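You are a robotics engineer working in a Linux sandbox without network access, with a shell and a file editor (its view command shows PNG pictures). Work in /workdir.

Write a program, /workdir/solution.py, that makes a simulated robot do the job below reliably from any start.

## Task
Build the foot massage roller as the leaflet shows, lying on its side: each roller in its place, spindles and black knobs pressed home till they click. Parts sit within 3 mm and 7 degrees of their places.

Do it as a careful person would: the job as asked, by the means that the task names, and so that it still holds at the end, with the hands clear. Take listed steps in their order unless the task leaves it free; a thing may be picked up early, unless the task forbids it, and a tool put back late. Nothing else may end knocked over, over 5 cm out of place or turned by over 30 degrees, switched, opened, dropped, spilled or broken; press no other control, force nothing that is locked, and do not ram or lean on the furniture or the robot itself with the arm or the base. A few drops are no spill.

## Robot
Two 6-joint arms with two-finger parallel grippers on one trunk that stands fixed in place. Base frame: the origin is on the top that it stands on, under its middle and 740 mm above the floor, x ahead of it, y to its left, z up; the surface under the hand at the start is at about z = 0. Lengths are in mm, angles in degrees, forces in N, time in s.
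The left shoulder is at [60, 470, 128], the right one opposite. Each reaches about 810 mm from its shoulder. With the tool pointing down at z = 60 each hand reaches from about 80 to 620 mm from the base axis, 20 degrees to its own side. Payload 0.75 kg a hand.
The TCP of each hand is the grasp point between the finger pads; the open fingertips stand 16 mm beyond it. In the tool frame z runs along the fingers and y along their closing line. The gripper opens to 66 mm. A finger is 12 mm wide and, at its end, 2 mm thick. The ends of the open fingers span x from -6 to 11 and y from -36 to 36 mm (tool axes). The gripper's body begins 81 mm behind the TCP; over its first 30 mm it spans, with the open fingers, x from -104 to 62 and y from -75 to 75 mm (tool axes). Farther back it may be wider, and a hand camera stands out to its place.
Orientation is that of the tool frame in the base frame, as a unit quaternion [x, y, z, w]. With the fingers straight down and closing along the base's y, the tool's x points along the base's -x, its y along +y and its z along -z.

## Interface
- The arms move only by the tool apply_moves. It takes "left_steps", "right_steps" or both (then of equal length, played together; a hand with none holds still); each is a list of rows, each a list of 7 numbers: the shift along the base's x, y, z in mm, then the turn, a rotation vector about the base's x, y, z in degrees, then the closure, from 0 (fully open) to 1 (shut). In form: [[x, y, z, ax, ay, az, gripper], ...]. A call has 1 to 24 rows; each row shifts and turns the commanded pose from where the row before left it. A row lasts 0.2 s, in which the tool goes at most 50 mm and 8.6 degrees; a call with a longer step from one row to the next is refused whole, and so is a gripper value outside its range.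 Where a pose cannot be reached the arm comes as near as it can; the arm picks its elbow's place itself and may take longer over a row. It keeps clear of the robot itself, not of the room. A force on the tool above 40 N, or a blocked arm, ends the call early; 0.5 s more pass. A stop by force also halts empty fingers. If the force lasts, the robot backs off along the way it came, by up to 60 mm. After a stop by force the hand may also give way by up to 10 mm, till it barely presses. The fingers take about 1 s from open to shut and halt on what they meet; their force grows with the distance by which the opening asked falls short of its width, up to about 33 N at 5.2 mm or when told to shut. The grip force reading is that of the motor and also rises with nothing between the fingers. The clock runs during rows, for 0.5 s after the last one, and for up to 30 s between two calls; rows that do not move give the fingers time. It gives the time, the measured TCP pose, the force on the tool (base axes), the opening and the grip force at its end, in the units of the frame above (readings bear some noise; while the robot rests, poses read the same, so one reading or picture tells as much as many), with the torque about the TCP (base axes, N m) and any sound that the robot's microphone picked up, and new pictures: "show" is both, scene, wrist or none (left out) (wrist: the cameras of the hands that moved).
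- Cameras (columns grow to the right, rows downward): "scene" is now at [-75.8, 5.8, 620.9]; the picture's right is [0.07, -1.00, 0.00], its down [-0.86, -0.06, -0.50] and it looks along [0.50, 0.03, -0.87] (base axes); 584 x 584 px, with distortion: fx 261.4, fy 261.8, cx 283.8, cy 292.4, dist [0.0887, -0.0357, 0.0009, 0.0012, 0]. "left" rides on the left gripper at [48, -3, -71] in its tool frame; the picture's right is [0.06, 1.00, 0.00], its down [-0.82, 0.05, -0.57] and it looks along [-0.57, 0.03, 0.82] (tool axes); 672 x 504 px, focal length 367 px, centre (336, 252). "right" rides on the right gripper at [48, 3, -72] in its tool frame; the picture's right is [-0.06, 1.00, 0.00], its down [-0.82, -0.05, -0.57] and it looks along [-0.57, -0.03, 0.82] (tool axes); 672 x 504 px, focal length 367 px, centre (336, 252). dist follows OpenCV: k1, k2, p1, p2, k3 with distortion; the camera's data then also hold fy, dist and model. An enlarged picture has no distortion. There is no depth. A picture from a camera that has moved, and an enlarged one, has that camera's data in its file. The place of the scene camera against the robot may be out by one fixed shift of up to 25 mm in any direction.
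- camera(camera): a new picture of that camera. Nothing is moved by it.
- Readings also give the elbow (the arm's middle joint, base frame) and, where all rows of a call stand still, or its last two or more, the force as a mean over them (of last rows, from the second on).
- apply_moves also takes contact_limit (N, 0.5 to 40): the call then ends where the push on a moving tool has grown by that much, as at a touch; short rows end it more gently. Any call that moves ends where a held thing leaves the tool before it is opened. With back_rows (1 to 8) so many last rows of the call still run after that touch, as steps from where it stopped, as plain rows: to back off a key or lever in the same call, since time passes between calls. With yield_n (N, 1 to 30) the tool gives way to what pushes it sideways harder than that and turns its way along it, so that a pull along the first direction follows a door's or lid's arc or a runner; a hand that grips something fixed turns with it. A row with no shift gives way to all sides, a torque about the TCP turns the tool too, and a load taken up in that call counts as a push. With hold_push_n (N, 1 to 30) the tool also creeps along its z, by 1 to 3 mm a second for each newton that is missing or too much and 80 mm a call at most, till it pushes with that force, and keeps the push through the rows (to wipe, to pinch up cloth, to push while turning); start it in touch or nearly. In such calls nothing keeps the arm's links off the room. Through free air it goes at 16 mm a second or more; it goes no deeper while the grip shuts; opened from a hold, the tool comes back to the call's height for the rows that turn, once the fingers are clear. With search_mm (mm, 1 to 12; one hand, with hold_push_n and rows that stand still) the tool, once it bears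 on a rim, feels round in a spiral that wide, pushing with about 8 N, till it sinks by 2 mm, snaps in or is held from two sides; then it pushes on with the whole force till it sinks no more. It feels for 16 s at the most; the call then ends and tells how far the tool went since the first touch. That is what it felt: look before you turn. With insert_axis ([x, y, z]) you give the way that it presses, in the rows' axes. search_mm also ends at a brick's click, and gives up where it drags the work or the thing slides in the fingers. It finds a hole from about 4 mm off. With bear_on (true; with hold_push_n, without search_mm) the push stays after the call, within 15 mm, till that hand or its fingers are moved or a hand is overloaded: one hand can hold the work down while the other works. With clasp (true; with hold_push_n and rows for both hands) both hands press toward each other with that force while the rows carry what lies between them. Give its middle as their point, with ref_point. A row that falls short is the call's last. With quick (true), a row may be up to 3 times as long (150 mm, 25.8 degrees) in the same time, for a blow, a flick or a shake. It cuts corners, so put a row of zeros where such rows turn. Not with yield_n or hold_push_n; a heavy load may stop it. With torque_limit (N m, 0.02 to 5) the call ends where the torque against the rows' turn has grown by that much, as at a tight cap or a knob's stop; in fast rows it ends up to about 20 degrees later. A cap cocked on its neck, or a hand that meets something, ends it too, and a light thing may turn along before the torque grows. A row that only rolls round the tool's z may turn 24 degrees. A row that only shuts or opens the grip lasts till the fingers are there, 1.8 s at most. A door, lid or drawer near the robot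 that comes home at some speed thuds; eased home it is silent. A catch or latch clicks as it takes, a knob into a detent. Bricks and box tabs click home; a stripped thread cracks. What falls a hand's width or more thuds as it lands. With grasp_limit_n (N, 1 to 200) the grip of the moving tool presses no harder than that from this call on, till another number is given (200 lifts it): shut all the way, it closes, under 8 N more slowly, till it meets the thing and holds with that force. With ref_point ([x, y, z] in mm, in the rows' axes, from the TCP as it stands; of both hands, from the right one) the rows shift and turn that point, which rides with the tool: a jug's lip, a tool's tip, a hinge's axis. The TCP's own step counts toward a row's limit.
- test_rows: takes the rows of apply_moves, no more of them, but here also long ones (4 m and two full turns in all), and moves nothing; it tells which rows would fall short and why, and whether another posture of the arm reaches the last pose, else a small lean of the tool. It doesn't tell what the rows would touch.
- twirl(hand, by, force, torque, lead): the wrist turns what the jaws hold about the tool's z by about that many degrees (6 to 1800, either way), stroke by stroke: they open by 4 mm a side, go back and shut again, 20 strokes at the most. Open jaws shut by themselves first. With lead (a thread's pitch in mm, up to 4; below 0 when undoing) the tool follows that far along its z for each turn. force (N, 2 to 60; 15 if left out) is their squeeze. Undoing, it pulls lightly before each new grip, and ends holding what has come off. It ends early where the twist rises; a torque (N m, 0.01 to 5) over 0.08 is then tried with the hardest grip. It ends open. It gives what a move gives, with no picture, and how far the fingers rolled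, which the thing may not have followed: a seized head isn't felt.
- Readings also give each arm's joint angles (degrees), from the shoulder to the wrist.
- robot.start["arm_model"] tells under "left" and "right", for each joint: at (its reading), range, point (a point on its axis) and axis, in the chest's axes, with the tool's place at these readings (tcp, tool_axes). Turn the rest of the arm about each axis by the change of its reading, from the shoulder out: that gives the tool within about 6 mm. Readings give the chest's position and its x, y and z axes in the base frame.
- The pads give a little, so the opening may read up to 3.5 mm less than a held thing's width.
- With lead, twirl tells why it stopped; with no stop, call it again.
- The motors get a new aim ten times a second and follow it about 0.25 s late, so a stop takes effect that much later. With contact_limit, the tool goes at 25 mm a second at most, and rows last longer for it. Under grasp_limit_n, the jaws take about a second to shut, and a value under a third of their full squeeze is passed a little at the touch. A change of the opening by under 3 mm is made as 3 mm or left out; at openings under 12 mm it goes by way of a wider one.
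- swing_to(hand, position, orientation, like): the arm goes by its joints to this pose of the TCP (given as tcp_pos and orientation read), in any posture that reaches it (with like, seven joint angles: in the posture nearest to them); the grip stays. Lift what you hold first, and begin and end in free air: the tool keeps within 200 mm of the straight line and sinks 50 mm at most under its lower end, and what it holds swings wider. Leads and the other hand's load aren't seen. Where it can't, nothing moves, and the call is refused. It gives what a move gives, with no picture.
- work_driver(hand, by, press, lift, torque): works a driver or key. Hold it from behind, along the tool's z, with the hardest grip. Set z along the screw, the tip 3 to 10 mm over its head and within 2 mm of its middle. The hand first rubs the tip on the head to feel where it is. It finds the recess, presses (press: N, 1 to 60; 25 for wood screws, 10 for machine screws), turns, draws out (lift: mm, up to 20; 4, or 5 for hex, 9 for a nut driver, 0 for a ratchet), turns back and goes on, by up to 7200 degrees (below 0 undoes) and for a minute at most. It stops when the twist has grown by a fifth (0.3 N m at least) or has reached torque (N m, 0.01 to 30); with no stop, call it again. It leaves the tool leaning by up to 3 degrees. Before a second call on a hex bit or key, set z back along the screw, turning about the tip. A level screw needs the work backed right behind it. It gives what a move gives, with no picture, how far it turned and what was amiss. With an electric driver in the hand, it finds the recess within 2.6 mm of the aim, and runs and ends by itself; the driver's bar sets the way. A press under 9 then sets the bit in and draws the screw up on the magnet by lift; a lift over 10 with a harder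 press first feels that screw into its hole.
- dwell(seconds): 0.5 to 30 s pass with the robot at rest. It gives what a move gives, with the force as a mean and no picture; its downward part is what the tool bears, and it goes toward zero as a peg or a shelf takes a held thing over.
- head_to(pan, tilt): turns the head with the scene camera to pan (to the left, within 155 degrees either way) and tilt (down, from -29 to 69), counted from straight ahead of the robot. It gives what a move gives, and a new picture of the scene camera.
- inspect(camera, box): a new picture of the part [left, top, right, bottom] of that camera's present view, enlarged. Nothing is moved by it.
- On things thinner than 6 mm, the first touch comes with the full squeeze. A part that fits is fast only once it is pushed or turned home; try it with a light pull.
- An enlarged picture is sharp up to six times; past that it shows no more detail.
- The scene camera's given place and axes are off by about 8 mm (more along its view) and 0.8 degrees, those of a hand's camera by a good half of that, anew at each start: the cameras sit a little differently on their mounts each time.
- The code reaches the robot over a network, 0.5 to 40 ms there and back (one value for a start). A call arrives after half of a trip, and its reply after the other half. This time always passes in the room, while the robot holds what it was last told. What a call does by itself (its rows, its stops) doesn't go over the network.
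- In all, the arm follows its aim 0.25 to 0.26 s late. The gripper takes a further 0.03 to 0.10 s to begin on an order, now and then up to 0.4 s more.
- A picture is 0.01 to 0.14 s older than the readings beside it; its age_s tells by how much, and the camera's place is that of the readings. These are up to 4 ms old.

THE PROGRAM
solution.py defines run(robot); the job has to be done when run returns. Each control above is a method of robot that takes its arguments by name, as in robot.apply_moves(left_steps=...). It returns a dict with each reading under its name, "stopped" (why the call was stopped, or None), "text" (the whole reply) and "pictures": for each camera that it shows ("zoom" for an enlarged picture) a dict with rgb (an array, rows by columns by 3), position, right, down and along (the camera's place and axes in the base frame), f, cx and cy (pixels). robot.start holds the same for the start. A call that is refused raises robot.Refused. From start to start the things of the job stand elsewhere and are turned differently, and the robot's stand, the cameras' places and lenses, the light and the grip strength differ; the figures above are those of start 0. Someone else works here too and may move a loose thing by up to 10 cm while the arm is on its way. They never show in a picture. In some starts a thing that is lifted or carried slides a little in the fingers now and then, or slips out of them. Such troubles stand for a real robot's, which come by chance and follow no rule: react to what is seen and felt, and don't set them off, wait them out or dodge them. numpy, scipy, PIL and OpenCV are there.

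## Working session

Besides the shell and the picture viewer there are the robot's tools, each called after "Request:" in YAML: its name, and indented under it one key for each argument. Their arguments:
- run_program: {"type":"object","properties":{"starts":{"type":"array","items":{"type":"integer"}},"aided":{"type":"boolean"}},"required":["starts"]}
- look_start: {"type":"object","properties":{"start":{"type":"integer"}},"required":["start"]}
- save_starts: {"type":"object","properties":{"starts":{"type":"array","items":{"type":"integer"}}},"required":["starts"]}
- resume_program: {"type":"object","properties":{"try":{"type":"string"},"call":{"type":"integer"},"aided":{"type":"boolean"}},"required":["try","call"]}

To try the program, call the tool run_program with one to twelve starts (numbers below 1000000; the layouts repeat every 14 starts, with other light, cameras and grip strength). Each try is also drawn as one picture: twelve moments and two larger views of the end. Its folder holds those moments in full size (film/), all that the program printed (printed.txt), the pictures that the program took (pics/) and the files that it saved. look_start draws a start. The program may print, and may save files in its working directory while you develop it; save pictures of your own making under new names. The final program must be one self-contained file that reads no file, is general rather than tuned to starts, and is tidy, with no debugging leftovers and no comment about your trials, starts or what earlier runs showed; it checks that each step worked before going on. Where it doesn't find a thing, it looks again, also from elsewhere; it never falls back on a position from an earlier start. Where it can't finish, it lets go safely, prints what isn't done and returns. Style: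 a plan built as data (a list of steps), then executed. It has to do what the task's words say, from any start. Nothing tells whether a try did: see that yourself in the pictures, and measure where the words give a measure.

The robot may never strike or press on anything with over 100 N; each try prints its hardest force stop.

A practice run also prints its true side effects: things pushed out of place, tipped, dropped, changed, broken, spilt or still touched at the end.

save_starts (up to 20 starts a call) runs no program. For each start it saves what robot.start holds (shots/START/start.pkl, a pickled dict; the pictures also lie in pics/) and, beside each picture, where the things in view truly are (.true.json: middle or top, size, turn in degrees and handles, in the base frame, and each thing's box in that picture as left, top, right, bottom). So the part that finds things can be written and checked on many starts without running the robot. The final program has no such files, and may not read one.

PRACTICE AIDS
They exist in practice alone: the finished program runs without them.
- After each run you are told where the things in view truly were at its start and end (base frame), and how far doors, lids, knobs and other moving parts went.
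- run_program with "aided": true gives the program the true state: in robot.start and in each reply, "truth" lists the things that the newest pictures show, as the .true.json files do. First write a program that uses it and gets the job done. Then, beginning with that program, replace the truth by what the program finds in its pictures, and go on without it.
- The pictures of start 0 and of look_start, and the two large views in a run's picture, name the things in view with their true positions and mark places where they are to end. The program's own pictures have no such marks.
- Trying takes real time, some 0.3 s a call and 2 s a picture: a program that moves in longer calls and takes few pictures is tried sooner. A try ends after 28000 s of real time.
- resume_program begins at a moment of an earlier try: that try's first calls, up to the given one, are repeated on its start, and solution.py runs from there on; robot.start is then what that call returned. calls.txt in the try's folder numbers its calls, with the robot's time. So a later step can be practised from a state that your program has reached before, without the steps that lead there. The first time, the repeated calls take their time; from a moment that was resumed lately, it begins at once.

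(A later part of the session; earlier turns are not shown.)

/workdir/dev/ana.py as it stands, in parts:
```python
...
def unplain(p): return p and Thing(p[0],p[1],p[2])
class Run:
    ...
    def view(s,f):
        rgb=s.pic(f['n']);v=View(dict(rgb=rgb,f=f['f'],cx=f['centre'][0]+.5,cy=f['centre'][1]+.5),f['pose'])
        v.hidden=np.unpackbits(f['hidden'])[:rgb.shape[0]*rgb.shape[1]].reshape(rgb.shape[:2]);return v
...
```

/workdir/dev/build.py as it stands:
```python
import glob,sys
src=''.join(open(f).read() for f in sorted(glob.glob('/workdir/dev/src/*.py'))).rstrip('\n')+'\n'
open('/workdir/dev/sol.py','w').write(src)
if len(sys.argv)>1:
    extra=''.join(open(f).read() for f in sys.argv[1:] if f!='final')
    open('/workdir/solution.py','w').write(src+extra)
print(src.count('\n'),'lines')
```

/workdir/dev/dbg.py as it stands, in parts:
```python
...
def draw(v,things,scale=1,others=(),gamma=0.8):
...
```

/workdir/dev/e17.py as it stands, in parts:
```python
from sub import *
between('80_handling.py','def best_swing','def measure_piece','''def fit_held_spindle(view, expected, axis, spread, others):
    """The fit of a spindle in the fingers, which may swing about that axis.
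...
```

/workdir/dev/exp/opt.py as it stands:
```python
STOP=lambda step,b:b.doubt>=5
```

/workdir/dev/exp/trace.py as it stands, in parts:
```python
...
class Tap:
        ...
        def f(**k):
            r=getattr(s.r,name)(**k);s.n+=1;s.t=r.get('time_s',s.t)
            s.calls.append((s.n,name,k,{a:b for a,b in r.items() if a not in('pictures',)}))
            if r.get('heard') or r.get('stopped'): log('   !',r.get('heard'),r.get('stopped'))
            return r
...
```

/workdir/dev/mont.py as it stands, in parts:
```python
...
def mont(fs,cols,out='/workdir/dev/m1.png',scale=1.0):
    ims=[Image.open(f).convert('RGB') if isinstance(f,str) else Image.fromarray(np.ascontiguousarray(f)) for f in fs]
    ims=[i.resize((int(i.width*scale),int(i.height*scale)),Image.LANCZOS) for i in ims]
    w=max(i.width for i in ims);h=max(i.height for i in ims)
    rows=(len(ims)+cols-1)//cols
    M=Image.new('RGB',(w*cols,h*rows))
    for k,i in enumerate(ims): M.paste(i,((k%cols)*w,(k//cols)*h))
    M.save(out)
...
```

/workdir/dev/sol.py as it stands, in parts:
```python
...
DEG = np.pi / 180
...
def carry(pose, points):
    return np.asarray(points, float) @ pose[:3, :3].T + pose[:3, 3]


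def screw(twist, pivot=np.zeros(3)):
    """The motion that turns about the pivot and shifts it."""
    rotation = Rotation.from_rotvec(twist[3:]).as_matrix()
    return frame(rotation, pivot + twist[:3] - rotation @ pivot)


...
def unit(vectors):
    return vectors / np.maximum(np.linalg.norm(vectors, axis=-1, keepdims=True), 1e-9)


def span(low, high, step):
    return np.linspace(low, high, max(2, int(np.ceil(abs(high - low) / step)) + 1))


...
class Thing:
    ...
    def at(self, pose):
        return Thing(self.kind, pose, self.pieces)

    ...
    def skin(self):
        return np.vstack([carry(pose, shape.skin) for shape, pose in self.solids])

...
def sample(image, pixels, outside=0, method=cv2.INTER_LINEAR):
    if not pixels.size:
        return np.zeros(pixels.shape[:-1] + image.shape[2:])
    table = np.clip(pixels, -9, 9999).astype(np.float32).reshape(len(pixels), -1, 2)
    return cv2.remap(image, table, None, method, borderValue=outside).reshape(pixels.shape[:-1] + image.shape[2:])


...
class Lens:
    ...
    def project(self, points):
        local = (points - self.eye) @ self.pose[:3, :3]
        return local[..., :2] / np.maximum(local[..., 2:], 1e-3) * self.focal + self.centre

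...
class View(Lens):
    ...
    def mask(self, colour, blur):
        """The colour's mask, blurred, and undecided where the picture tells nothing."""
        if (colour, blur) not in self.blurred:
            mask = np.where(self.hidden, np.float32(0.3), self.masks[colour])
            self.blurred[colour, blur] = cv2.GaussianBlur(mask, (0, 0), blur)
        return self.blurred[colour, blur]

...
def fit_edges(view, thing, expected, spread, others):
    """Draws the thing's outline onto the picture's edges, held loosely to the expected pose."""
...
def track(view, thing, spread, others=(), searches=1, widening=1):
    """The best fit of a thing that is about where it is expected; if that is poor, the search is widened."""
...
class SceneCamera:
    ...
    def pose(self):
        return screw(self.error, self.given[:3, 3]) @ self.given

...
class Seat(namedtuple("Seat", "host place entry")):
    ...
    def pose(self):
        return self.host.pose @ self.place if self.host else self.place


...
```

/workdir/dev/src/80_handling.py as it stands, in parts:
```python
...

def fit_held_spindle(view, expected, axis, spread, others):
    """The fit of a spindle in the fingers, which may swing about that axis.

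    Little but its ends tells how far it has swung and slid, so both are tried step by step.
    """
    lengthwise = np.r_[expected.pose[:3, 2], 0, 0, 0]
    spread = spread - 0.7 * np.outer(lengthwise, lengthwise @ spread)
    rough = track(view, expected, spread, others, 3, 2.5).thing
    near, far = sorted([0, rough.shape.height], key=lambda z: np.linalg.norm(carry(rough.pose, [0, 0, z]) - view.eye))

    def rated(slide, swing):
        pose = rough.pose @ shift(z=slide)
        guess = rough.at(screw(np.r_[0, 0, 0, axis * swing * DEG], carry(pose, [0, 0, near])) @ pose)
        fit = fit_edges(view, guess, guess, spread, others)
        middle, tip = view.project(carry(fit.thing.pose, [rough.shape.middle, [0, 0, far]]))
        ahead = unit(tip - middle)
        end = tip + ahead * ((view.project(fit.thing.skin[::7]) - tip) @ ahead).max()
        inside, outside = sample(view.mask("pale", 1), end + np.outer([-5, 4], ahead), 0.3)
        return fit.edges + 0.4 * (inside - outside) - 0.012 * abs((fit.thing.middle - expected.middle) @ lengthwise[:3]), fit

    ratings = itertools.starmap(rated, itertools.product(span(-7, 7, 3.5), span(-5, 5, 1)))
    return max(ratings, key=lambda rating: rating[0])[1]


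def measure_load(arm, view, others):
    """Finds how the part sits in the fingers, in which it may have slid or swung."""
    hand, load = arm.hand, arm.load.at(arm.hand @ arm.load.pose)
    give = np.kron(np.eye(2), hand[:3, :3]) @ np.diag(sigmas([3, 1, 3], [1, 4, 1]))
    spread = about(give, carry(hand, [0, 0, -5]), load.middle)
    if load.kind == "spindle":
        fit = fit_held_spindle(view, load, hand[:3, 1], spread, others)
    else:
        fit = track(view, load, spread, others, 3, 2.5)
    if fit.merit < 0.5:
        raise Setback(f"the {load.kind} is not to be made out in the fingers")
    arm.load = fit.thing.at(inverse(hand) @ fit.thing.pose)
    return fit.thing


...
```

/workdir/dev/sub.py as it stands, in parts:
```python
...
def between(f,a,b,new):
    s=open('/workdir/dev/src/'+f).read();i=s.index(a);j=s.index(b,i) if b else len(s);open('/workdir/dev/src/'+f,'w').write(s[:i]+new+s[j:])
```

```bash
cd /workdir/dev; cat src/90_job.py
```

```text
# ---------------------------------------------------------------- the bench

class Bench:
    """The robot and what it knows of the table."""

    def __init__(self, robot, stock):
        self.arms = [Arm(robot, side) for side in ("left", "right")]
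        self.scene = SceneCamera(robot)
        self.stock = Counter(stock + ["dark cheek", "rack"])
        self.things, self.leaflet, self.corners = [], np.zeros((0, 3)), None
        self.calibrated = self.room_made = False
        self.latest = None  # the pieces with the one that was last brought, whether or not it got there
        self.doubt = 0

    @property
    def assembly(self):
        return one_of(self.things, "dark cheek")

    @property
    def pieces(self):
        return self.assembly.pieces[1:] if self.assembly else []

    @pieces.setter
    def pieces(self, pieces):
        self.things = [self.assembly.with_pieces(pieces)] + self.others(self.assembly)

    @property
    def wanted(self):
        """How many things of each kind have to be on the table."""
        return self.stock - Counter([kind for kind, _ in self.pieces] + [arm.load.kind for arm in self.arms if arm.load])

    def others(self, *things):
        return [other for other in self.things if not any(other is thing for thing in things)]

    def terrain(self, things, *skins, floor=0):
        return Terrain([self.leaflet, *skins] + [thing.skin for thing in things], floor if self.calibrated else 150)

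    def survey(self):
        """Takes the hands out of the way and finds everything."""
        for arm in self.arms:
            park(arm, self.terrain(self.things))
        view = self.scene.overview()
        table, self.corners, self.leaflet = open_table(view)
        for _ in range(2):
            things = find_things(view, table.copy(), self.things, self.wanted)
            if self.pieces and not one_of(things, "dark cheek"):
                raise Setback("the dark cheek is not to be seen")
            self.things = things
            if not self.review():
                break

    def review(self):
        """Looks closely at the place of the latest piece, and tells whether the picture sets the record right.

        A spindle that leans in its hole cannot be pressed home, and counts as loose.
        """
        if not self.latest or not self.assembly or any(arm.load for arm in self.arms):
            return False
        *earlier, (kind, place) = self.latest
        view = self.scene.close_up(Thing(kind, self.assembly.pose @ place))
        fit, believed = measure_piece(view, self.assembly.with_pieces(earlier), kind, place), len(self.pieces) > len(earlier)
        leaning = kind == "spindle" and fit.merit > 0.6 and fit.thing.pose[2, 2] < np.cos(2.5 * DEG)
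        if fit.share < 0.4 or believed == (not leaning and fit.merit > (0.25 if believed else 0.65)):
            return False
        self.pieces = earlier if believed else self.latest
        self.things += [fit.thing] * bool(leaning)
        return True

    def find(self, kind):
        """The loose things of a kind. Where one is missing, the hands' cameras look for it."""
        if sum(thing.kind == kind for thing in self.things) < self.wanted[kind]:
            found = look_around(self.arms, self.terrain(self.things, floor=55), self.things, kind, self.scene.pose[:3, 3])
            self.things = self.things + [new for new in found if not any(new.clashes_with(old) for old in self.things)]
        things = [thing for thing in self.things if thing.kind == kind]
        if not things:
            raise Setback(f"no {kind} is to be seen")
        return things

    def calibrate(self):
        cheek, = self.find("dark cheek")
        calibration = Calibration(self.arms, self.scene, [cheek] + self.others(cheek))
        calibration.add(self.scene.overview(), calibration.things)
        calibration.run(self.leaflet)
        self.things, self.calibrated = calibration.things, True

    def leg_for(self, things, goal, later=None, clear=()):
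        """The next leg that brings one of the things toward the goal.

        With later, the assembly as it will stand, the thing is only set aside. The skins in clear are kept free.
        """
        choices = Choices(self.arms, things[0].kind, self.doubt)

        def best(scenery):
            options = [(np.inf, None)]
            for thing in things if later is None else []:
                options.append(choices.direct(self.terrain(scenery(thing)), thing, goal))
            for thing in things if min(cost for cost, _ in options) > RELAY_COST + 2 else []:
                others, future = scenery(thing), [later.skin] if later else []
                spots = free_spots(thing.kind, one_of(others, "rack"), self.terrain(others, *clear), self.corners,
                                   self.doubt)
                options.append(choices.by_relay(self.terrain(others), thing, goal, spots, self.terrain(others, *future)))
            return min(options, key=lambda option: option[0])[1]

        return best(self.others) or self.leg_to_unblock(best(self.fixtures), clear)

    def fixtures(self, moved):
        """The other things that are not to be moved aside."""
        return [thing for thing in self.others(moved) if thing.kind in ("dark cheek", "rack", "spindle")]

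    def leg_to_unblock(self, leg, clear):
        """A leg that takes a loose part out of the way of that one."""
        if leg is None or len(clear) > 1:
            raise Setback("no way is found to move the part")
        load, start, end = hands_of(leg, self.terrain(self.fixtures(leg.thing)))
        room = np.vstack([room_to_take(leg.arm, leg.thing, start, leg.hold), room_to_put(leg.arm, load, end, leg.seat)])
        loose = self.others(leg.thing, *self.fixtures(leg.thing))
        blocker = max(loose, key=lambda thing: Terrain([thing.skin], -99).overlap(room, 8), default=None)
        if blocker is None:
            raise Setback("no way is found to move the part")
        later = leg.thing.at(leg.seat.pose) if leg.thing is self.assembly else self.assembly
        return self.leg_aside(blocker, later, (*clear, room[room[:, 2] < 60] + [0, 0, 20]))

    def leg_aside(self, thing, later, clear=()):
        return self.leg_for([thing], Seat(None, shift(z=170) @ later.pose, 0), later, clear)

    def move(self, leg):
        """Takes a part and seats it; if that fails, once more after a new look at the table."""
        arm, seat, others = leg.arm, leg.seat, self.others(leg.thing)
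        try:
            take(arm, self.terrain(others), leg, others)
        except Gone:
            self.things = others if self.doubt else self.things
            raise
        self.things = others
        try:
            self.place(arm, seat)
        except Setback:
            if not (arm.load and seat.host):
                raise
            self.survey()
            self.place(arm, seat._replace(host=self.find(seat.host.kind)[0]))

    def place(self, arm, seat):
        kind, joins = arm.load.kind, seat.host and seat.host is self.assembly
        if joins:
            self.latest = self.pieces + [(kind, seat.place)]
        for each in self.arms:
            each.clicks = 0
        put(arm, self.terrain(self.things), seat, self.others(seat.host))
        if joins:
            self.pieces = self.latest
        else:
            self.things = self.things + [Thing(kind, seat.pose)]

    def empty_hands(self):
        """Sets aside whatever a hand still holds."""
        for arm in filter(lambda arm: arm.load, self.arms):
            terrain = self.terrain(self.things)
            spots = free_spots(arm.load.kind, one_of(self.things, "rack"), terrain, self.corners)
            with contextlib.suppress(Setback):
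                if spots:
                    self.place(arm, min(spots, key=lambda seat: way_to_put(arm, terrain, arm.load, seat)[0]))
            if arm.load:
                set_down(arm, terrain)
            self.survey()

    def withdraw(self):
        """Leaves the hands empty and clear of the work."""
        for arm in self.arms:
            terrain = self.terrain(self.things)
            with contextlib.suppress(Setback):
                park(arm, terrain)
            if arm.load:
                with contextlib.suppress(Setback):
                    set_down(arm, terrain)
                    park(arm, terrain)


# ---------------------------------------------------------------- the steps

BEST_SITE = np.array([235, 0])  # for the dark cheek, well within reach of both hands


class Calibrate:
    name = "finding the parts"

    def done(self, bench):
        return bench.calibrated

    def attempt(self, bench):
        bench.calibrate()


class MakeRoom:
    """Lays the dark cheek where the hands can work on it, and moves the parts that it would shut in."""
    name = "laying out the parts"

    def done(self, bench):
        return bench.room_made

    def attempt(self, bench):
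        bench.find("dark cheek")
        leg = self.leg_to_site(bench) or self.leg_to_open_place(bench)
        if leg:
            bench.move(leg)
        bench.room_made = not leg

    def leg_to_site(self, bench):
        cheek, lid = bench.assembly, last_mount("pale cheek")
        built, choices = lid.stage(cheek), Choices(bench.arms, lid.kind)
        if min(choices.own_costs + choices.putting(bench.terrain([built]), lid.seat(built))) < 3:
            return None
        choices, fixed = Choices(bench.arms, cheek.kind, bench.doubt), bench.terrain(bench.fixtures(cheek))
        loose = [bench.terrain([thing]) for thing in bench.others(cheek, *bench.fixtures(cheek))]
        taking = choices.taking(fixed, cheek.pose)
        sites = [Seat(None, shift(*BEST_SITE + [x, y]) @ turn("z", np.sign(cheek.pose[1, 0]) * 90 + yaw), 0)
                 for x, y, yaw in grid(span(-30, 60, 15), span(-60, 60, 30), (-15, 0, 15))]

        def cost(site):
            footprint = carry(site.pose, cheek.shape.skin[::23]) * [1, 1, 0]
            in_the_way = sum(terrain.overlap(footprint, 16) > 1 for terrain in loose)
            return 2 * in_the_way + np.linalg.norm(site.pose[:2, 3] - BEST_SITE) / 20 + taking.min()

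        _, best = cheapest(list(map(cost, sites)), lambda k: min(taking + choices.putting(fixed, sites[k])) - taking.min())
        return bench.leg_for([cheek], sites[best], clear=(cheek.at(sites[best].pose).skin,))

    def leg_to_open_place(self, bench):
        cheek, racks = bench.assembly, [thing for thing in bench.things if thing.kind == "rack"]
        for thing in bench.others(cheek, *bench.fixtures(cheek)):
            step, choices = last_mount(thing.kind), Choices(bench.arms, thing.kind)
            built = step.stage(cheek)

            def cost(stage, pose):
                return choices.direct(bench.terrain([stage] + racks), thing.at(pose), step.seat(stage))[0]

            if cost(built, thing.pose) > min(cost(cheek, thing.pose) + 2.5, RELAY_COST + 2):
                leg = bench.leg_aside(thing, built)
                if leg.thing is not thing or cost(built, leg.seat.pose) < cost(built, thing.pose) - 1:
                    return leg
        return None


class Mount:
    """Brings a part to its place on the dark cheek; entry is how far above that place it meets its guide."""

    def __init__(self, kind, name, place, entry):
        self.kind, self.name, self.place, self.entry = kind, name, place, entry

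    def stage(self, cheek):
        """The assembly as it stands before this step."""
        return cheek.with_pieces([(step.kind, step.place) for step in MOUNTS[:MOUNTS.index(self)]])

    def seat(self, assembly):
        return Seat(assembly, self.place, self.entry)

    def done(self, bench):
        return len(bench.pieces) > MOUNTS.index(self)

    def attempt(self, bench):
        seat, parts = self.seat(bench.find("dark cheek")[0]), bench.find(self.kind)
        astray = [part for part in parts if np.linalg.norm(part.pose[:3, 3] - seat.pose[:3, 3]) < 15]
        bench.move(bench.leg_for(astray or parts, seat))


def last_mount(kind):
    return [step for step in MOUNTS if step.kind == kind][-1]


class Press:
    """Presses the part that was just mounted down by its travel, unless it has clicked already."""

    def __init__(self, mount, travel):
        self.mount, self.name, self.home = mount, f"pressing home {mount.name}", shift(z=-travel) @ mount.place

    def done(self, bench):
        return self.mount.done(bench) and np.allclose(bench.pieces[MOUNTS.index(self.mount)][1], self.home)

    def attempt(self, bench):
        if not any(arm.clicks for arm in bench.arms):
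            press(bench.arms, bench.terrain(bench.things), bench.assembly, bench.others(bench.assembly))
        bench.pieces, bench.latest = bench.pieces[:-1] + [(self.mount.kind, self.home)], None


# The rollers on each spindle, from the dark cheek up, as the leaflet shows them.
STACKS = [["ball", "ribbed", "ball"], ["ribbed", "studded", "ribbed"], ["spool", "spool"], ["studded", "ball", "studded"]]
SPINDLE_TOP, SNAP_TRAVEL = 148, 1.5


def build_plan():
    plan, floor = [Calibrate(), MakeRoom()], SHAPES["dark cheek"].height
    for number, (x, y) in reversed(list(enumerate(HOLES, 1))):
        foot = SPINDLE_TOP - SHAPES["spindle"].height + SNAP_TRAVEL
        plan.append(Mount("spindle", f"spindle {number}", shift(x, y, foot), floor - foot))
        plan.append(Press(plan[-1], SNAP_TRAVEL))
    for layer, (number, (x, y)) in itertools.product(range(3), enumerate(HOLES, 1)):
        stack = [f"{look} roller" for look in STACKS[number - 1]]
        if layer < len(stack):
            z = floor + sum(SHAPES[kind].height for kind in stack[:layer])
            plan.append(Mount(stack[layer], f"the {stack[layer]} of layer {layer + 1} on spindle {number}",
                              shift(x, y, z), SPINDLE_TOP - z))
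    z = floor + sum(SHAPES[f"{look} roller"].height for look in STACKS[0])
    plan.append(Mount("pale cheek", "the pale cheek", shift(z=z), SPINDLE_TOP - z))
    z += SHAPES["pale cheek"].height + SNAP_TRAVEL
    for number, (x, y) in enumerate(HOLES, 1):
        plan.append(Mount("knob", f"knob {number}", shift(x, y, z), SPINDLE_TOP - z))
        plan.append(Press(plan[-1], SNAP_TRAVEL))
    return plan


PLAN = build_plan()
MOUNTS = [step for step in PLAN if isinstance(step, Mount)]
MOST_SETBACKS, MOST_ATTEMPTS = 8, 16  # at one step


def carry_out(bench, refusal):
    """Looks at the table and goes on with the first step that is not done, till none is left or one will not work."""
    step, setbacks, attempts = PLAN[0], Counter(), Counter()
    while setbacks[step] < MOST_SETBACKS and attempts[step] < MOST_ATTEMPTS:
        try:
            bench.survey()
            bench.empty_hands()
            step = next((step for step in PLAN if not step.done(bench)), None)
            if step is None:
                return
            attempts[step] += 1
            bench.doubt = setbacks[step]
            step.attempt(bench)
        except (Setback, refusal) as setback:
            print(f"{step.name}: {setback}")
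            setbacks[step] += 1


def run(robot):
    bench = Bench(robot, [step.kind for step in MOUNTS])
    carry_out(bench, robot.Refused)
    bench.withdraw()
    left = [step.name for step in PLAN if not step.done(bench)]
    print("Not done: " + "; ".join(left) if left else "The foot massage roller is built.")
```

```bash
cd /workdir/dev; cat t34.py; cat exp/trace.py; cat mk.py
```

```text
from ana import *
for d in sys.argv[1:]:
    R=Run(d);seen={}
    for f in R.fits:
        if f['who']=='measure_load' and f['fit'][0]=='spindle': seen.setdefault(f['n'],[]).append(f)
    for n,F in seen.items():
        a,b=unplain(F[0]['thing']),unplain(F[-1]['fit']);v=R.view(F[0]);O=[unplain(o) for o in F[0]['others']]
        if not any(f['n']==n and f['who']=='measure_host' for f in R.fits): continue
        S=F[0]['spread'];axis=unit(S[3:,4]);tilt=abs(np.arccos(-(inverse(v.pose)@a.pose)[2,2])/DEG-35);o=[];t0=time.time()
        grip=v.eye+v.pose[:3,2]*92;grip=a.pose[:3,3]+a.pose[:3,2]*((grip-a.pose[:3,3])@a.pose[:3,2])
        for sl,sw in((0,0),(5,0),(-5,0),(0,8),(0,-8),(4,-5)):
            e=a.at(screw(np.r_[0,0,0,axis*sw*DEG],grip)@a.pose@shift(z=sl));r=fit_held_spindle(v,e,axis,S,O)
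            if sl==sw==0: ref=r.thing;dd=r.thing.pose[:3,3]-b.pose[:3,3];o.append(f"m{r.merit:.2f}")
            else: dd=r.thing.pose[:3,3]-ref.pose[:3,3]
            o.append(f"{np.hypot(*dd[:2]):.1f}/{dd[2]:.0f}")
        print(d[-2:],n,f"t{tilt:.0f}",*o,f"{(time.time()-t0)/6:.1f}s",flush=True)


import resource,pickle,time,base64,traceback,sys
np.set_printoptions(precision=1,suppress=True,linewidth=220)
_G=globals();NAME={id(v):k for k,v in SHAPES.items()}
def plain(t): return t and (t.kind,t.pose,t.pieces)
def unplain(p): return p and Thing(p[0],p[1],p[2])
class Tap:
    def __init__(s,robot,n=0):
        s.r,s.n,s.t,s.start,s.Refused,s.calls,s.last=robot,n,0,robot.start,robot.Refused,[],robot.start
    def __getattr__(s,name):
        def f(**k):
            r=getattr(s.r,name)(**k);s.n+=1;s.t=r.get('time_s',s.t)
            s.calls.append((s.n,name,k,{a:b for a,b in r.items() if a not in('pictures',)}))
            if r.get('heard') or r.get('stopped'): log('   !',r.get('heard'),r.get('stopped'))
            return r
        return f
def log(*a):
    print(f"{TAP.n:4d} {TAP.t:5.0f}",*a,file=OUT,flush=True)
FITS=[]
def _wrap(name,before=None,after=None,owner=None):
    f=getattr(owner,name) if owner else _G[name]
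    def g(*a,**k):
        if before: before(*a,**k)
        r=f(*a,**k)
        if after: after(r,*a,**k)
        return r
    if owner: setattr(owner,name,g)
    else: _G[name]=g
def tw(a,b):
    d=twist_between(a.pose@shift(*a.shape.middle),b.pose@shift(*b.shape.middle));return f"{d[:3]}{d[3:]/DEG}"
_track=track
def track(view,thing,spread,others=(),searches=1,widening=1):
    r=_track(view,thing,spread,others,searches,widening);who=sys._getframe(1).f_code.co_name
    who=who.replace('fit_held_spindle','measure_load')
    if who in('spot','measure_load','measure_host','measure_piece'):
        log(f"    {who} {thing.kind} e{r.edges:.2f} c{r.colour:.2f} s{r.share:.2f} d{tw(thing,r.thing)}")
        FITS.append(dict(n=TAP.n,who=who,pose=view.pose,f=view.focal,centre=view.centre,hidden=np.packbits(view.hidden>0),thing=plain(thing),fit=plain(r.thing),spread=spread,others=[plain(o) for o in others],score=r[1:]))
    return r
def _leg(b,leg):
    H=leg.thing.pose@leg.grasp
    log(f"  move {leg.thing.kind} {leg.thing.middle}{'' if leg.thing.upright else ' LYING'} {leg.arm.side} tilt{np.arctan2(-leg.hold[2,0],-leg.hold[2,2])/DEG:.0f} J{leg.arm.solve(H)/DEG} -> {leg.seat.host and leg.seat.host.kind} {leg.seat.pose[:3,3]}")
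_wrap('move',_leg,owner=Bench)
def _ml(r,arm,view,others):
    if r.kind=='spindle':
        f=FITS[-1];log(f"      swing {tw(unplain(f['fit']),r)} tip {r.pose[:3,3]}");FITS.append({**f,'fit':plain(r),'score':(2,2,1,0)})
_wrap('measure_load',after=_ml)
_wrap('take',after=lambda r,arm,*a:log(f"   took gap {arm.gap}"))
_wrap('enter',after=lambda r,arm,goal,entry,d:log(f"   enter {r} miss{arm.miss(shift(z=entry)@goal,arm.load.pose[:3,3])/sigmas(1,1)} F{arm.push}"))
_wrap('lower',after=lambda r,arm,goal:log(f"   lowered miss{arm.miss(goal,arm.load.pose[:3,3])/sigmas(1,1)} F{arm.push} J{arm.angles/DEG}"))
_wrap('bottom_out',after=lambda r,arm,goal:log(f"   bottomed miss{arm.miss(goal,arm.load.pose[:3,3])/sigmas(1,1)} F{arm.push}"))
_wrap('settle',after=lambda r,arm,goal,tol,point=(0,0,0),tries=14:log(f"     settled{arm.miss(goal,point)/sigmas(1,1)} F{arm.push}"),owner=Arm)
_wrap('dip',after=lambda r,arm,p,d:log(f"     dip {d:.1f} {carry(arm.hand,p)} F{arm.push}"),owner=Arm)
_wrap('nudge',after=lambda r,arm,g,p,t,free=True:free or log(f"     wiggle {carry(arm.hand,p)} F{arm.push}"),owner=Arm)
_wrap('bear_down',before=lambda arm,*a,**k:log(f"   bear_down {arm.side} {arm.hand[:3,3]} J{arm.angles/DEG} F{arm.push}"),owner=Arm)
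def _state(b):
    nop=lambda p:{k:(v if k!='rgb' else v.shape) for k,v in p.items()}
    return dict(arms=[{**{k:v for k,v in a.__dict__.items() if k not in('robot','picture','load')},'picture':nop(a.picture),'load':plain(a.load)} for a in b.arms],
      scene=dict(error=b.scene.error,given=b.scene.given,whole=nop(b.scene.whole)),things=[plain(t) for t in b.things],
      rest={k:v for k,v in b.__dict__.items() if k not in('arms','scene','things','leaflet')},n=TAP.n)
def _restore(S,robot):
    b=Bench.__new__(Bench);b.arms=[];pic=lambda p:{**p,'rgb':np.zeros(p['rgb'],np.uint8)}
    for d in S['arms']:
        a=Arm.__new__(Arm);a.__dict__.update(d);a.robot=robot;a.picture=pic(d['picture']);a.load=unplain(d['load']);b.arms.append(a)
    b.scene=SceneCamera.__new__(SceneCamera);b.scene.__dict__.update(S['scene']);b.scene.whole=pic(S['scene']['whole']);b.scene.robot=robot
    b.__dict__.update(S['rest']);b.things=[unplain(p) for p in S['things']];b.leaflet=np.zeros((0,3))
    return b
STATES=[];STOP=None;RESUME=None
class Halt(Exception): pass
def _attempt(step,b):
    STATES.append(_state(b));log(f"STEP {step.name} (cpu {time.process_time():.0f} mem {resource.getrusage(0).ru_maxrss//1024})")
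    if STOP and STOP(step,b): raise Halt()
for C in {type(s) for s in PLAN}: _wrap('attempt',_attempt,owner=C)
def _surveyed(r,b):
    have=Counter(t.kind for t in b.things);log(f"  survey {len(b.things)} missing {dict(b.wanted-have)} lying {[t.kind for t in b.things if not t.upright]} cheek {b.assembly and b.assembly.pose[:3,3]} pieces {len(b.pieces)}")
_wrap('survey',after=_surveyed,owner=Bench)
_wrap('look_around',after=lambda r,*a:log(f"  look_around {a[3]} {[(t.middle,t.upright) for t in r]}"))
_wrap('set_down',before=lambda arm,t:log('  SET_DOWN'))
_wrap('review',after=lambda r,b:r and log('  REVIEW changed',len(b.pieces)),owner=Bench)
_init=Setback.__init__
def _sb(s,*a):
    Exception.__init__(s,*a);log('  SETBACK',*a)
Setback.__init__=_sb
_run=run
def run(robot):
    global TAP,OUT
    OUT=open('trace.txt','w');S=RESUME and pickle.loads(base64.b64decode(RESUME));TAP=Tap(robot,S['n'] if S else 0)
    try:
        if S:
            b=_restore(S,TAP);carry_out(b,robot.Refused);b.withdraw();print([s.name for s in PLAN if not s.done(b)])
        else: _run(TAP)
    except Halt: print('halted')
    except Exception: print(traceback.format_exc());log(traceback.format_exc())
    finally: pickle.dump(dict(calls=TAP.calls,fits=FITS,states=STATES),open('log.pkl','wb'))
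"""mk.py [stop=<text>] [resume=<run>:<call>]"""
import sys,subprocess,pickle,base64
o=dict(a.split('=',1) for a in sys.argv[1:]);x=''
if 'stop' in o: x+=f"STOP=lambda step,b:{o['stop']!r} in step.name\n"
if 'setbacks' in o: x+=f"STOP=lambda step,b:b.doubt>={o['setbacks']}"+(f" or {o['stop']!r} in step.name" if 'stop' in o else '')+"\n"
if 'resume' in o:
    r,n=o['resume'].split(':');S=[s for s in pickle.load(open(f'/workdir/runs/{r}/log.pkl','rb'))['states'] if s['n']==int(n)][0]
    x+=f"RESUME={base64.b64encode(pickle.dumps(S))!r}\n"
if 'patch' in o: x+=open(o['patch']).read()
open('/workdir/dev/exp/opt.py','w').write(x)
subprocess.run(['python3','build.py','exp/trace.py','exp/opt.py'],cwd='/workdir/dev')
```

```bash
cd /workdir/dev; cat > e18.py <<'EOF'
from sub import *
between('80_handling.py','def fit_held_spindle(','def measure_load(','''def fit_held_spindle(view, expected, axis, spread, others):
    """The fit of a spindle in the fingers. Little but its far end tells how it has swung about that axis."""
    lengthwise = np.r_[expected.pose[:3, 2], 0, 0, 0]
    spread = spread - 0.7 * np.outer(lengthwise, lengthwise @ spread)
    rough = track(view, expected, spread, others, 3, 2.5).thing
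    near, far = sorted([0, rough.shape.height], key=lambda z: np.linalg.norm(carry(rough.pose, [0, 0, z]) - view.eye))

    def rated(swing):
        guess = rough.at(screw(np.r_[0, 0, 0, axis * swing * DEG], carry(rough.pose, [0, 0, near])) @ rough.pose)
        fit = fit_edges(view, guess, guess, spread, others)
        middle, tip = view.project(carry(fit.thing.pose, [rough.shape.middle, [0, 0, far]]))
        ahead = unit(tip - middle)
        end = tip + ahead * ((view.project(fit.thing.skin[::7]) - tip) @ ahead).max()
        inside, outside = sample(view.mask("pale", 1), end + np.outer([-5, 4], ahead), 0.3)
        slid = abs((fit.thing.middle - expected.middle) @ lengthwise[:3])
        return fit.edges + 0.4 * (inside - outside) - 0.012 * slid, fit

    return max(map(rated, span(-5, 5, 0.5)), key=lambda rating: rating[0])[1]


''')
EOF
cat sub.py; python3 e18.py; python3 build.py; nproc; (python3 t34.py 037_start39 037_start40 & python3 t34.py 037_start41 037_start38 & python3 t34.py 037_start36 037_start46; wait) 2>&1 | tail -40
```

```text
def sub(f,a,b):
    s=open('/workdir/dev/src/'+f).read();assert s.count(a)==1,(f,a,s.count(a));open('/workdir/dev/src/'+f,'w').write(s.replace(a,b))
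def between(f,a,b,new):
    s=open('/workdir/dev/src/'+f).read();i=s.index(a);j=s.index(b,i) if b else len(s);open('/workdir/dev/src/'+f,'w').write(s[:i]+new+s[j:])
2075 lines
2
36 117 t20 m0.91 0.2/-0 2.5/5 2.7/-5 0.0/-0 0.0/-0 1.8/4 0.6s
39 161 t30 m0.78 0.1/0 3.8/5 4.0/-5 0.2/0 0.3/0 2.9/4 0.8s
41 169 t30 m0.81 1.6/2 4.3/5 4.0/-5 0.2/0 0.7/-1 3.0/4 1.2s
36 193 t10 m0.91 0.3/0 1.1/4 1.1/-4 0.1/-0 0.1/-0 0.8/3 0.6s
36 241 t0 m0.89 0.0/-0 0.6/4 1.4/-5 0.0/0 0.1/-0 0.3/2 0.4s
39 216 t20 m0.70 4.1/9 2.4/4 2.9/-6 0.4/0 0.3/0 1.2/2 1.4s
36 301 t0 m0.85 0.2/-0 0.6/4 0.9/-5 0.1/0 0.1/-0 0.3/2 0.6s
41 218 t30 m0.75 0.2/-0 4.0/5 3.7/-5 0.1/0 0.5/-1 3.2/4 1.3s
46 167 t20 m0.92 0.2/-0 2.3/5 1.7/-5 0.2/0 0.3/-1 1.6/4 0.6s
41 265 t40 m0.84 1.1/1 0.9/5 5.2/-5 0.2/0 0.2/-0 3.3/3 0.8s
40 114 t31 m0.77 0.7/1 3.6/5 4.0/-5 0.6/0 0.9/-0 2.9/4 1.1s
46 219 t20 m0.92 0.3/-1 2.0/5 1.9/-5 0.1/0 0.0/-0 1.6/4 0.7s
40 169 t21 m0.92 0.0/-0 2.4/5 2.4/-5 0.0/0 0.1/-0 1.9/4 0.5s
41 316 t40 m0.82 0.6/-0 0.5/5 5.0/-4 0.7/1 0.6/-1 3.9/4 0.7s
40 248 t11 m0.92 0.1/-0 0.9/3 1.5/-6 0.0/0 0.0/-0 0.6/2 0.4s
41 335 t39 m0.86 0.1/0 5.1/5 5.2/-5 0.4/0 0.3/-0 3.3/3 0.7s
46 269 t30 m0.77 0.3/0 3.3/5 3.2/-5 0.6/0 0.1/-0 2.8/4 1.4s
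46 323 t40 m0.89 0.2/-0 4.2/5 4.8/-5 0.1/0 0.5/-0 2.8/3 0.5s
38 90 t10 m0.86 0.0/-0 0.1/0 0.0/-0 0.1/-0 0.1/-0 0.6/2 0.9s
40 302 t1 m0.74 0.4/-0 0.5/5 1.8/-5 0.7/-1 4.9/-0 0.3/4 1.4s
46 341 t38 m0.87 0.5/1 4.2/5 4.7/-5 0.6/1 0.6/-1 3.5/4 0.5s
38 132 t0 m0.81 0.0/-0 0.3/4 1.3/-6 0.3/-0 0.1/0 0.1/2 0.5s
38 182 t0 m0.58 0.2/1 0.8/5 1.3/-5 0.1/-1 0.2/-1 0.7/3 0.7s
```

```bash
cd /workdir/dev; python3 mk.py setbacks=5 resume=037_start39:244 stop="roller of layer"; grep -n "STEP" ../runs/037_start39/trace.txt | head -20;  grep -n "STEP" ../runs/037_start38/trace.txt | head -20
```

```text
2075 lines
2:   6    10 STEP finding the parts (cpu 2 mem 200)
4:  76   164 STEP laying out the parts (cpu 20 mem 217)
16: 102   233 STEP laying out the parts (cpu 50 mem 220)
28: 144   303 STEP laying out the parts (cpu 63 mem 220)
30: 146   303 STEP spindle 4 (cpu 72 mem 220)
51: 183   364 STEP pressing home spindle 4 (cpu 77 mem 226)
58: 204   392 STEP spindle 3 (cpu 78 mem 226)
80: 244   443 STEP pressing home spindle 3 (cpu 83 mem 233)
88: 261   467 STEP pressing home spindle 3 (cpu 84 mem 233)
96: 278   490 STEP pressing home spindle 3 (cpu 86 mem 233)
104: 295   514 STEP pressing home spindle 3 (cpu 87 mem 235)
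112: 316   542 STEP pressing home spindle 3 (cpu 89 mem 235)
120: 334   567 STEP pressing home spindle 3 (cpu 91 mem 235)
2:   6    10 STEP finding the parts (cpu 2 mem 202)
4:  75   156 STEP laying out the parts (cpu 20 mem 227)
6:  77   156 STEP spindle 4 (cpu 30 mem 227)
26: 105   206 STEP pressing home spindle 4 (cpu 34 mem 227)
33: 120   229 STEP spindle 3 (cpu 35 mem 227)
53: 152   270 STEP pressing home spindle 3 (cpu 39 mem 227)
60: 169   291 STEP spindle 2 (cpu 40 mem 230)
83: 199   330 STEP pressing home spindle 2 (cpu 44 mem 230)
91: 218   354 STEP pressing home spindle 2 (cpu 45 mem 231)
99: 244   383 STEP pressing home spindle 2 (cpu 47 mem 231)
107: 266   409 STEP pressing home spindle 2 (cpu 48 mem 231)
115: 285   432 STEP pressing home spindle 2 (cpu 50 mem 231)
123: 309   460 STEP pressing home spindle 2 (cpu 51 mem 232)
```

Request:
resume_program:
  try: "037_start39"
  call: 244

```text
start 39: the program ran to its end; ended at 713 s after 224 calls; force stops 0; side effects: none; picture: runs/038_start39/film.png
truly, at the start (base frame, mm): dark cheek middle [186.0, -20.0, 8.0], turned -103.0 degrees; pale cheek middle [90.0, -25.0, 7.0], turned -90.0 degrees; ball roller middle [201.0, 245.0, 18.0], turned -75.0 degrees; ribbed roller middle [90.0, 162.0, 18.0], turned -95.0 degrees; ball roller middle [31.0, 291.0, 18.0], turned -117.0 degrees; ribbed roller middle [288.0, -88.0, 18.0], turned -91.0 degrees; studded roller middle [122.0, 242.0, 18.0], turned -125.0 degrees; ribbed roller middle [212.0, 142.0, 18.0], turned -81.0 degrees; spool roller middle [17.0, -95.0, 27.0], turned -84.0 degrees; spool roller middle [18.0, -313.0, 27.0], turned -81.0 degrees; studded roller middle [-7.0, -198.0, 18.0], turned -115.0 degrees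; ball roller middle [243.0, -259.0, 18.0], turned -63.0 degrees; studded roller middle [122.0, -301.0, 18.0], turned -74.0 degrees; wooden spindle middle [298.0, 210.0, 78.0], turned -73.0 degrees; end knob middle [386.0, -148.0, 10.0], turned -90.0 degrees; wooden spindle middle [310.0, 168.0, 78.0], turned -73.0 degrees
truly, at the end (base frame, mm): dark cheek middle [189.0, -7.0, 8.0], turned -102.0 degrees; pale cheek middle [356.0, 384.0, 7.0], turned -153.0 degrees; ball roller middle [201.0, 245.0, 18.0], turned -75.0 degrees; ribbed roller middle [90.0, 162.0, 18.0], turned -95.0 degrees; ball roller middle [31.0, 291.0, 18.0], turned -117.0 degrees; ribbed roller middle [288.0, -88.0, 18.0], turned -91.0 degrees; studded roller middle [122.0, 242.0, 18.0], turned -125.0 degrees; ribbed roller middle [212.0, 142.0, 18.0], turned -81.0 degrees; spool roller middle [267.0, 27.0, 27.0], turned -125.0 degrees; spool roller middle [18.0, -313.0, 27.0], turned -81.0 degrees; studded roller middle [-7.0, -198.0, 18.0], turned -115.0 degrees; ball roller middle [243.0, -259.0, 18.0], turned -63.0 degrees; studded roller middle [122.0, -301.0, 18.0], turned -74.0 degrees; wooden spindle middle [177.0, -81.0, 76.0], turned -92.0 degrees; end knob middle [386.0, -148.0, 10.0], turned -90.0 degrees; wooden spindle middle [192.0, -34.0, 76.0], turned -123.0 degrees
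halted
```

```bash
cd /workdir/runs/038_start39; grep -v "settled\|dip \|wiggle" trace.txt | cut -c1-170 | head -70
```

```text
 247     0     measure_piece spindle e0.71 c0.86 s1.00 d[ -3.8 -17.2   0.2][15.2 -4.2 -0. ]
 247     0   REVIEW changed 1
 248     0     measure_piece spindle e0.79 c0.88 s1.00 d[ -2.1 -18.9   0.2][16.6 -2.7 -0. ]
 248     0   survey 21 missing {} lying [] cheek [195.5 -23.3  -0.2] pieces 1
 248     0 STEP spindle 3 (cpu 3 mem 218)
 248     0   move spindle [190.9 -65.8  77.5] left tilt30 J[-72.5  35.1  70.3  -9.2  68.7  43.1] -> dark cheek [194.6 -48.8   5.3]
 252   454     spot spindle e0.81 c0.84 s1.00 d[ 2.6 -4.3  1. ][1.9 3.9 0. ]
 254   457     spot spindle e0.89 c0.97 s1.00 d[-0.2 -1.   1.4][-0.2  0.4  0. ]
 258   462    took gap 8.5
 261   467     measure_load spindle e0.85 c0.80 s0.47 d[-0.2 -0.8 -0. ][ 0.5 -0.5 -0. ]
 261   467       swing [0.6 1.2 0. ][ 1.9 -0.8  0. ] tip [197.5 -44.8  35.6]
 261   467     measure_host dark cheek e0.81 c0.87 s0.43 d[ 0.1  1.2 -1.4][ 0.1 -0.  -0.5]
 297   501    enter True miss[-0.4 -0.4  3.8  0.  -0.2  1.8] F4.9
 298   501     measure_load spindle e0.86 c0.78 s0.37 d[-0.2 -0.2 -0. ][ 0.3 -0.4  0. ]
 298   501       swing [-0.3 -0.5  0. ][-0.8  0.4 -0. ] tip [194.5 -48.5  10.6]
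 300   504    lowered miss[-1.   0.6 -0.7 -0.1 -0.2  0.2] F2.9 J[-65.8  29.1  86.1 -32.3  55.2  75.1]
 304   508    bottomed miss[-0.6  1.1 -0.8  0.1  0.1  0.3] F1.3
 313   520     measure_piece spindle e0.89 c0.94 s1.00 d[0.3 0.2 0. ][ 0.2  0.2 -0. ]
 313   520   survey 20 missing {} lying [] cheek [196.4 -22.6  -0.2] pieces 2
 313   520 STEP pressing home spindle 3 (cpu 6 mem 219)
 317   528     measure_host dark cheek e0.87 c0.91 s1.00 d[-0.1 -0.5  0.1][0.1 0.4 0.1]
 317   528     measure_piece spindle e0.89 c0.90 s1.00 d[0.1 0.3 0. ][0.1 0.  0. ]
 320   531    bear_down right [197.7 -49.  148.7] J[72.4 18.3 76.8 -0.9 87.3 62.7] F0.4
 324   535    ! snap None
 330   544   survey 20 missing {} lying [] cheek [196.4 -22.8  -0.3] pieces 2
 330   544 STEP spindle 2 (cpu 7 mem 219)
 330   544   move spindle [328.5 123.8  77.9] left tilt10 J[-49.2  13.8  94.2  -5.9  69.6  56. ] -> dark cheek [207.    0.4   5.2]
 334   552     spot spindle e0.88 c0.84 s1.00 d[ 0.3 -0.8 -0.2][-0.7  0.2 -0. ]
 336   555     spot spindle e0.94 c0.84 s1.00 d[-0.1 -0.7 -0. ][-0.2  0.1 -0. ]
 339   559    took gap 8.7
 342   564     measure_load spindle e0.84 c0.60 s0.69 d[-1.  -2.   0.4][-0.5 -0.2  0. ]
 342   564       swing [1.9 2.7 0.5][ 1.7 -1.2  0. ] tip [196.4   2.7  32.5]
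 342   564     measure_host dark cheek e0.86 c0.85 s0.45 d[-0.4  0.5 -0.4][-0.  -0.  -0.5]
 348   570    enter True miss[ 0.   0.3  6.7 -0.6 -1.1  2.9] F2.9
 349   570     measure_load spindle e0.91 c0.78 s0.68 d[-2.  -2.8  0.1][-2.2  1.7  0.1]
 349   570       swing [-0.4 -0.6 -0.1][-0.4  0.2  0. ] tip [201.9  -6.1   8.7]
 353   574     measure_load spindle e0.86 c0.68 s0.70 d[0.5 1.2 0. ][ 0.9 -0.4 -0. ]
 353   574       swing [1.9 2.7 0.7][ 1.6 -1.1 -0. ] tip [198.4   6.9  35.2]
 353   574     measure_host dark cheek e0.87 c0.85 s0.45 d[ 1.5  4.8 -0.6][-0.   0.   0.3]
 361   582    enter True miss[-0.4 -2.3  6.1 -0.9 -0.8  2.4] F-0.2
 362   582     measure_load spindle e0.89 c0.73 s0.66 d[-1.8 -2.5 -0. ][-2.4  1.6  0.1]
 362   582       swing [-0.5 -0.9 -0.1][-0.6  0.3  0. ] tip [203.8   0.7   8.6]
 366   586     measure_load spindle e0.85 c0.67 s0.70 d[-0.1  0.   0. ][-0.   0.1 -0. ]
 366   586       swing [2.1 3.4 0.4][ 2.4 -1.5 -0. ] tip [201.9  12.7  31.5]
 366   586     measure_host dark cheek e0.90 c0.87 s0.41 d[ 0.4  3.4 -0.4][-0.  -0.   0.4]
 373   593    enter True miss[-0.2 -2.   4.7 -0.9 -0.4  4.4] F2.0
 374   593     measure_load spindle e0.91 c0.77 s0.66 d[-2.4 -3.2 -0. ][-2.7  2.   0.1]
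 374   593       swing [-0.3 -0.5 -0.1][-0.3  0.2  0. ] tip [203.3   3.7   9.5]
 379   598     measure_load spindle e0.87 c0.62 s0.69 d[ 0.7  1.  -0. ][ 0.9 -0.6 -0. ]
 379   598       swing [2.1 2.1 0.4][ 1.4 -1.4 -0. ] tip [200.9  15.1  31.1]
 379   598     measure_host dark cheek e0.88 c0.85 s0.51 d[ 0.5  4.  -0.4][0.  0.1 0.6]
 385   605    enter True miss[ 0.2 -1.4  4.7 -0.7 -0.9  0.5] F2.3
 386   605     measure_load spindle e0.86 c0.68 s0.67 d[-1.8 -1.7  0.1][-1.3  1.3  0. ]
 386   605       swing [1.2 1.7 0.1][ 1.2 -0.8 -0.1] tip [207.2  14.4   9.3]
 388   607    lowered miss[-0.5  1.6 -1.2 -0.6 -1.5  0.5] F3.9 J[-68.5  24.5  78.2  -7.3  77.7  66.3]
 390   609    bottomed miss[-0.7  1.5 -1.1  0.4  0.2  0.1] F2.5
 398   620     measure_piece spindle e0.92 c0.92 s1.00 d[-0.1  0.1  0. ][ 0.1 -0.  -0. ]
 398   620   survey 19 missing {} lying [] cheek [198.9  -9.9  -0.3] pieces 3
 398   620 STEP pressing home spindle 2 (cpu 15 mem 219)
 402   628     measure_host dark cheek e0.83 c0.88 s1.70 d[-0.2 -0.3 -0.1][ 0.1 -0.3  0.1]
 402   628     measure_piece spindle e0.90 c0.79 s1.00 d[-0.3  0.1  0. ][ 0.1 -0.1  0. ]
 406   632    bear_down left [208.   14.2 149.1] J[-72.2  26.1  65.4   2.9  92.9 -63. ] F-0.6
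 410   636    ! snap None
 416   645   survey 19 missing {} lying [] cheek [198.9  -9.7  -0.3] pieces 3
 416   645 STEP spindle 1 (cpu 17 mem 219)
 416   645   move spindle [340.8  82.3  77.8] left tilt0 J[-55.   25.7  75.5   3.   82.1  57.2] -> dark cheek [214.8  63.6   5. ]
 420   654     spot spindle e0.66 c0.83 s1.00 d[-0.  -0.2  0. ][-0.2  0.3 -0. ]
 423   657     spot spindle e0.76 c0.86 s1.00 d[ 0.2 -0.3 -0.1][-0.2  0.1 -0. ]
 427   663    took gap 8.5
 431   668     measure_load spindle e0.88 c0.77 s0.59 d[0.3 1.3 0.1][ 1.1 -0.5  0. ]
```

```bash
cd /workdir/dev; cat ana.py; cat t33.py; ls ../runs/038_start39/pics | tail -30 | tr '\n' ' '
```

```text
from dbg import *
import re
def unplain(p): return p and Thing(p[0],p[1],p[2])
class Run:
    def __init__(s,name):
        s.dir=glob.glob(f'/workdir/runs/{name}*')[0] if not name.startswith('/') else name
        d=pickle.load(open(s.dir+'/log.pkl','rb'));s.calls={c[0]:c for c in d['calls']};s.fits=d['fits'];s.states=d['states']
        s.pics=sorted(glob.glob(s.dir+'/pics/*.png'),key=lambda f:int(f.split('/')[-1].split('_')[0]))
        s.piccalls=[c[0] for c in d['calls'] if c[1] in('camera','inspect','head_to')]
    def rd(s,n):
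        while 'left_elbow' not in s.calls[n][3]: n-=1
        return s.calls[n][3]
    def arm(s,side,n=1e9):
        S=[x for x in s.states if x['n']<=n][-1];d=[a for a in S['arms'] if a['side']==side][0]
        a=Arm.__new__(Arm);a.__dict__.update(d);a.picture={**d['picture'],'rgb':np.zeros(d['picture']['rgb'],np.uint8)};return a
    def pic(s,n):
        P=s.pics[len(s.pics)-len(s.piccalls):];return cv2.imread(P[s.piccalls.index(n)])[...,::-1]
    def view(s,f):
        rgb=s.pic(f['n']);v=View(dict(rgb=rgb,f=f['f'],cx=f['centre'][0]+.5,cy=f['centre'][1]+.5),f['pose'])
        v.hidden=np.unpackbits(f['hidden'])[:rgb.shape[0]*rgb.shape[1]].reshape(rgb.shape[:2]);return v
    def show(s,ns,cols=2,scale=1,crop=None,out='/workdir/dev/m1.png'):
        ims=[]
        for n in ns:
            F=[f for f in s.fits if f['n']==n];v=s.view(F[0]);best={}
            for f in F:
                if f['who'] not in best or sum(f['score'][:2])>sum(best[f['who']]['score'][:2]): best[f['who']]=f
            T=[unplain(f['fit']) for f in best.values()];im=draw(v,T,scale)
            if crop:
                c=(v.project(carry(T[0].pose,[[0,0,0]]))[0]*scale).astype(int);h=crop*scale;c=np.clip(c,h,np.array(im.shape[1::-1])-h);im=im[c[1]-h:c[1]+h,c[0]-h:c[0]+h].copy()
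            cv2.putText(im,str(n),(5,15),0,0.5,(255,255,255));ims.append(im)
        mont(ims,cols,out)
    def path(s,side,a,b,point=None):
        A=s.arm(side,a);last=None
        if point is None:
            f=[f for f in s.fits if f['n']<=a and f['who']=='measure_load'][-1]
            point=carry(inverse(A.hand_at(A.angles_read(s.rd(f['n'])))),f['fit'][1][:3,3])
        for n in range(a,b+1):
            r=s.rd(n);q=A.angles_read(r);H=A.hand_at(q)
            rows=np.array(s.calls[n][2].get(side+'_steps',[[0]*7]))
            print(n,s.calls[n][1][:5],carry(H,point).round(1),'dq',(0 if last is None else (q-last)/DEG),'F',r[side+'_ft_force'],'cmd',rows[:,:6].sum(0).round(1),r.get('heard') or '');last=q
if __name__=='__main__':
    R=Run(sys.argv[1]);R.show([int(x) for x in sys.argv[2:]])
def joints(R,side):
    """per call: aim, angle, torque"""
    A=R.arm(side);A.errors=np.zeros(21);out=[];C=None
    for n in sorted(R.calls):
        c=R.calls[n];r=c[3]
        if 'left_elbow' not in r: continue
        q=A.angles_read(r);T=A.chain(q)[0]
        if C is None or r.get('stopped'): C=T.copy()
        else:
            for row in c[2].get(side+'_steps',[]):
                C=frame(Rotation.from_rotvec(np.array(row[3:6])*DEG).as_matrix()@C[:3,:3],C[:3,3]+row[:3])
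        if side+'_steps' not in c[2]: continue
        J=A.rates(q,T[:3,3]);tau=J.T@np.r_[r[side+'_ft_force'],np.array(r[side+'_moment'])*1000]/1000
        out.append((n,A.solve(C@FINGERTIP)/DEG,q/DEG,tau))
    return out
from ana import *
ims=[]
for a in sys.argv[1:]:
    r,n=a.split(':');R=Run(r);f=[f for f in R.fits if f['n']==int(n) and f['who']=='measure_load'][0];v=R.view(f);th=unplain(f['thing'])
    im=draw(v,[th],1)[:,270:410];raw=np.uint8((v.image[:,270:410,::-1]/255).clip(0,1)**0.6*255);m=np.uint8(v.masks['pale'][:,270:410,None].repeat(3,2)*255)
    ims.append(np.hstack([im,raw,m]))
mont(ims,3,'m1.png')
441_zoom.json 441_zoom.png 442_zoom.json 442_zoom.png 446_left.json 446_left.png 459_zoom.json 459_zoom.png 460_zoom.json 460_zoom.png 465_left.json 465_left.png 468_left.json 468_left.png 476_left.json 476_left.png 482_left.json 482_left.png 493_zoom.json 493_zoom.png 494_zoom.json 494_zoom.png 495_zoom.json 495_zoom.png 499_left.json 499_left.png 513_zoom.json 513_zoom.png 514_zoom.json 514_zoom.png 
```

```bash
cd /workdir/dev; cat > t36.py <<'EOF'
from ana import *
R=Run(sys.argv[1]);ims=[]
for n in map(int,sys.argv[2:]):
    F=[f for f in R.fits if f['n']==n and f['who']=='measure_load'];v=R.view(F[0])
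    ims+= [np.uint8((v.image[:300,270:410,::-1]/255).clip(0,1)**0.7*255)]+[draw(v,[unplain(x)],1)[:300,270:410] for x in (F[0]['thing'],F[0]['fit'],F[-1]['fit'])]
ims=[cv2.resize(i,None,fx=1.6,fy=1.6,interpolation=cv2.INTER_CUBIC) for i in ims]
mont(ims,4,'m1.png')
EOF
python3 t36.py 038_start39 342 349
```

```text
(no output)
```

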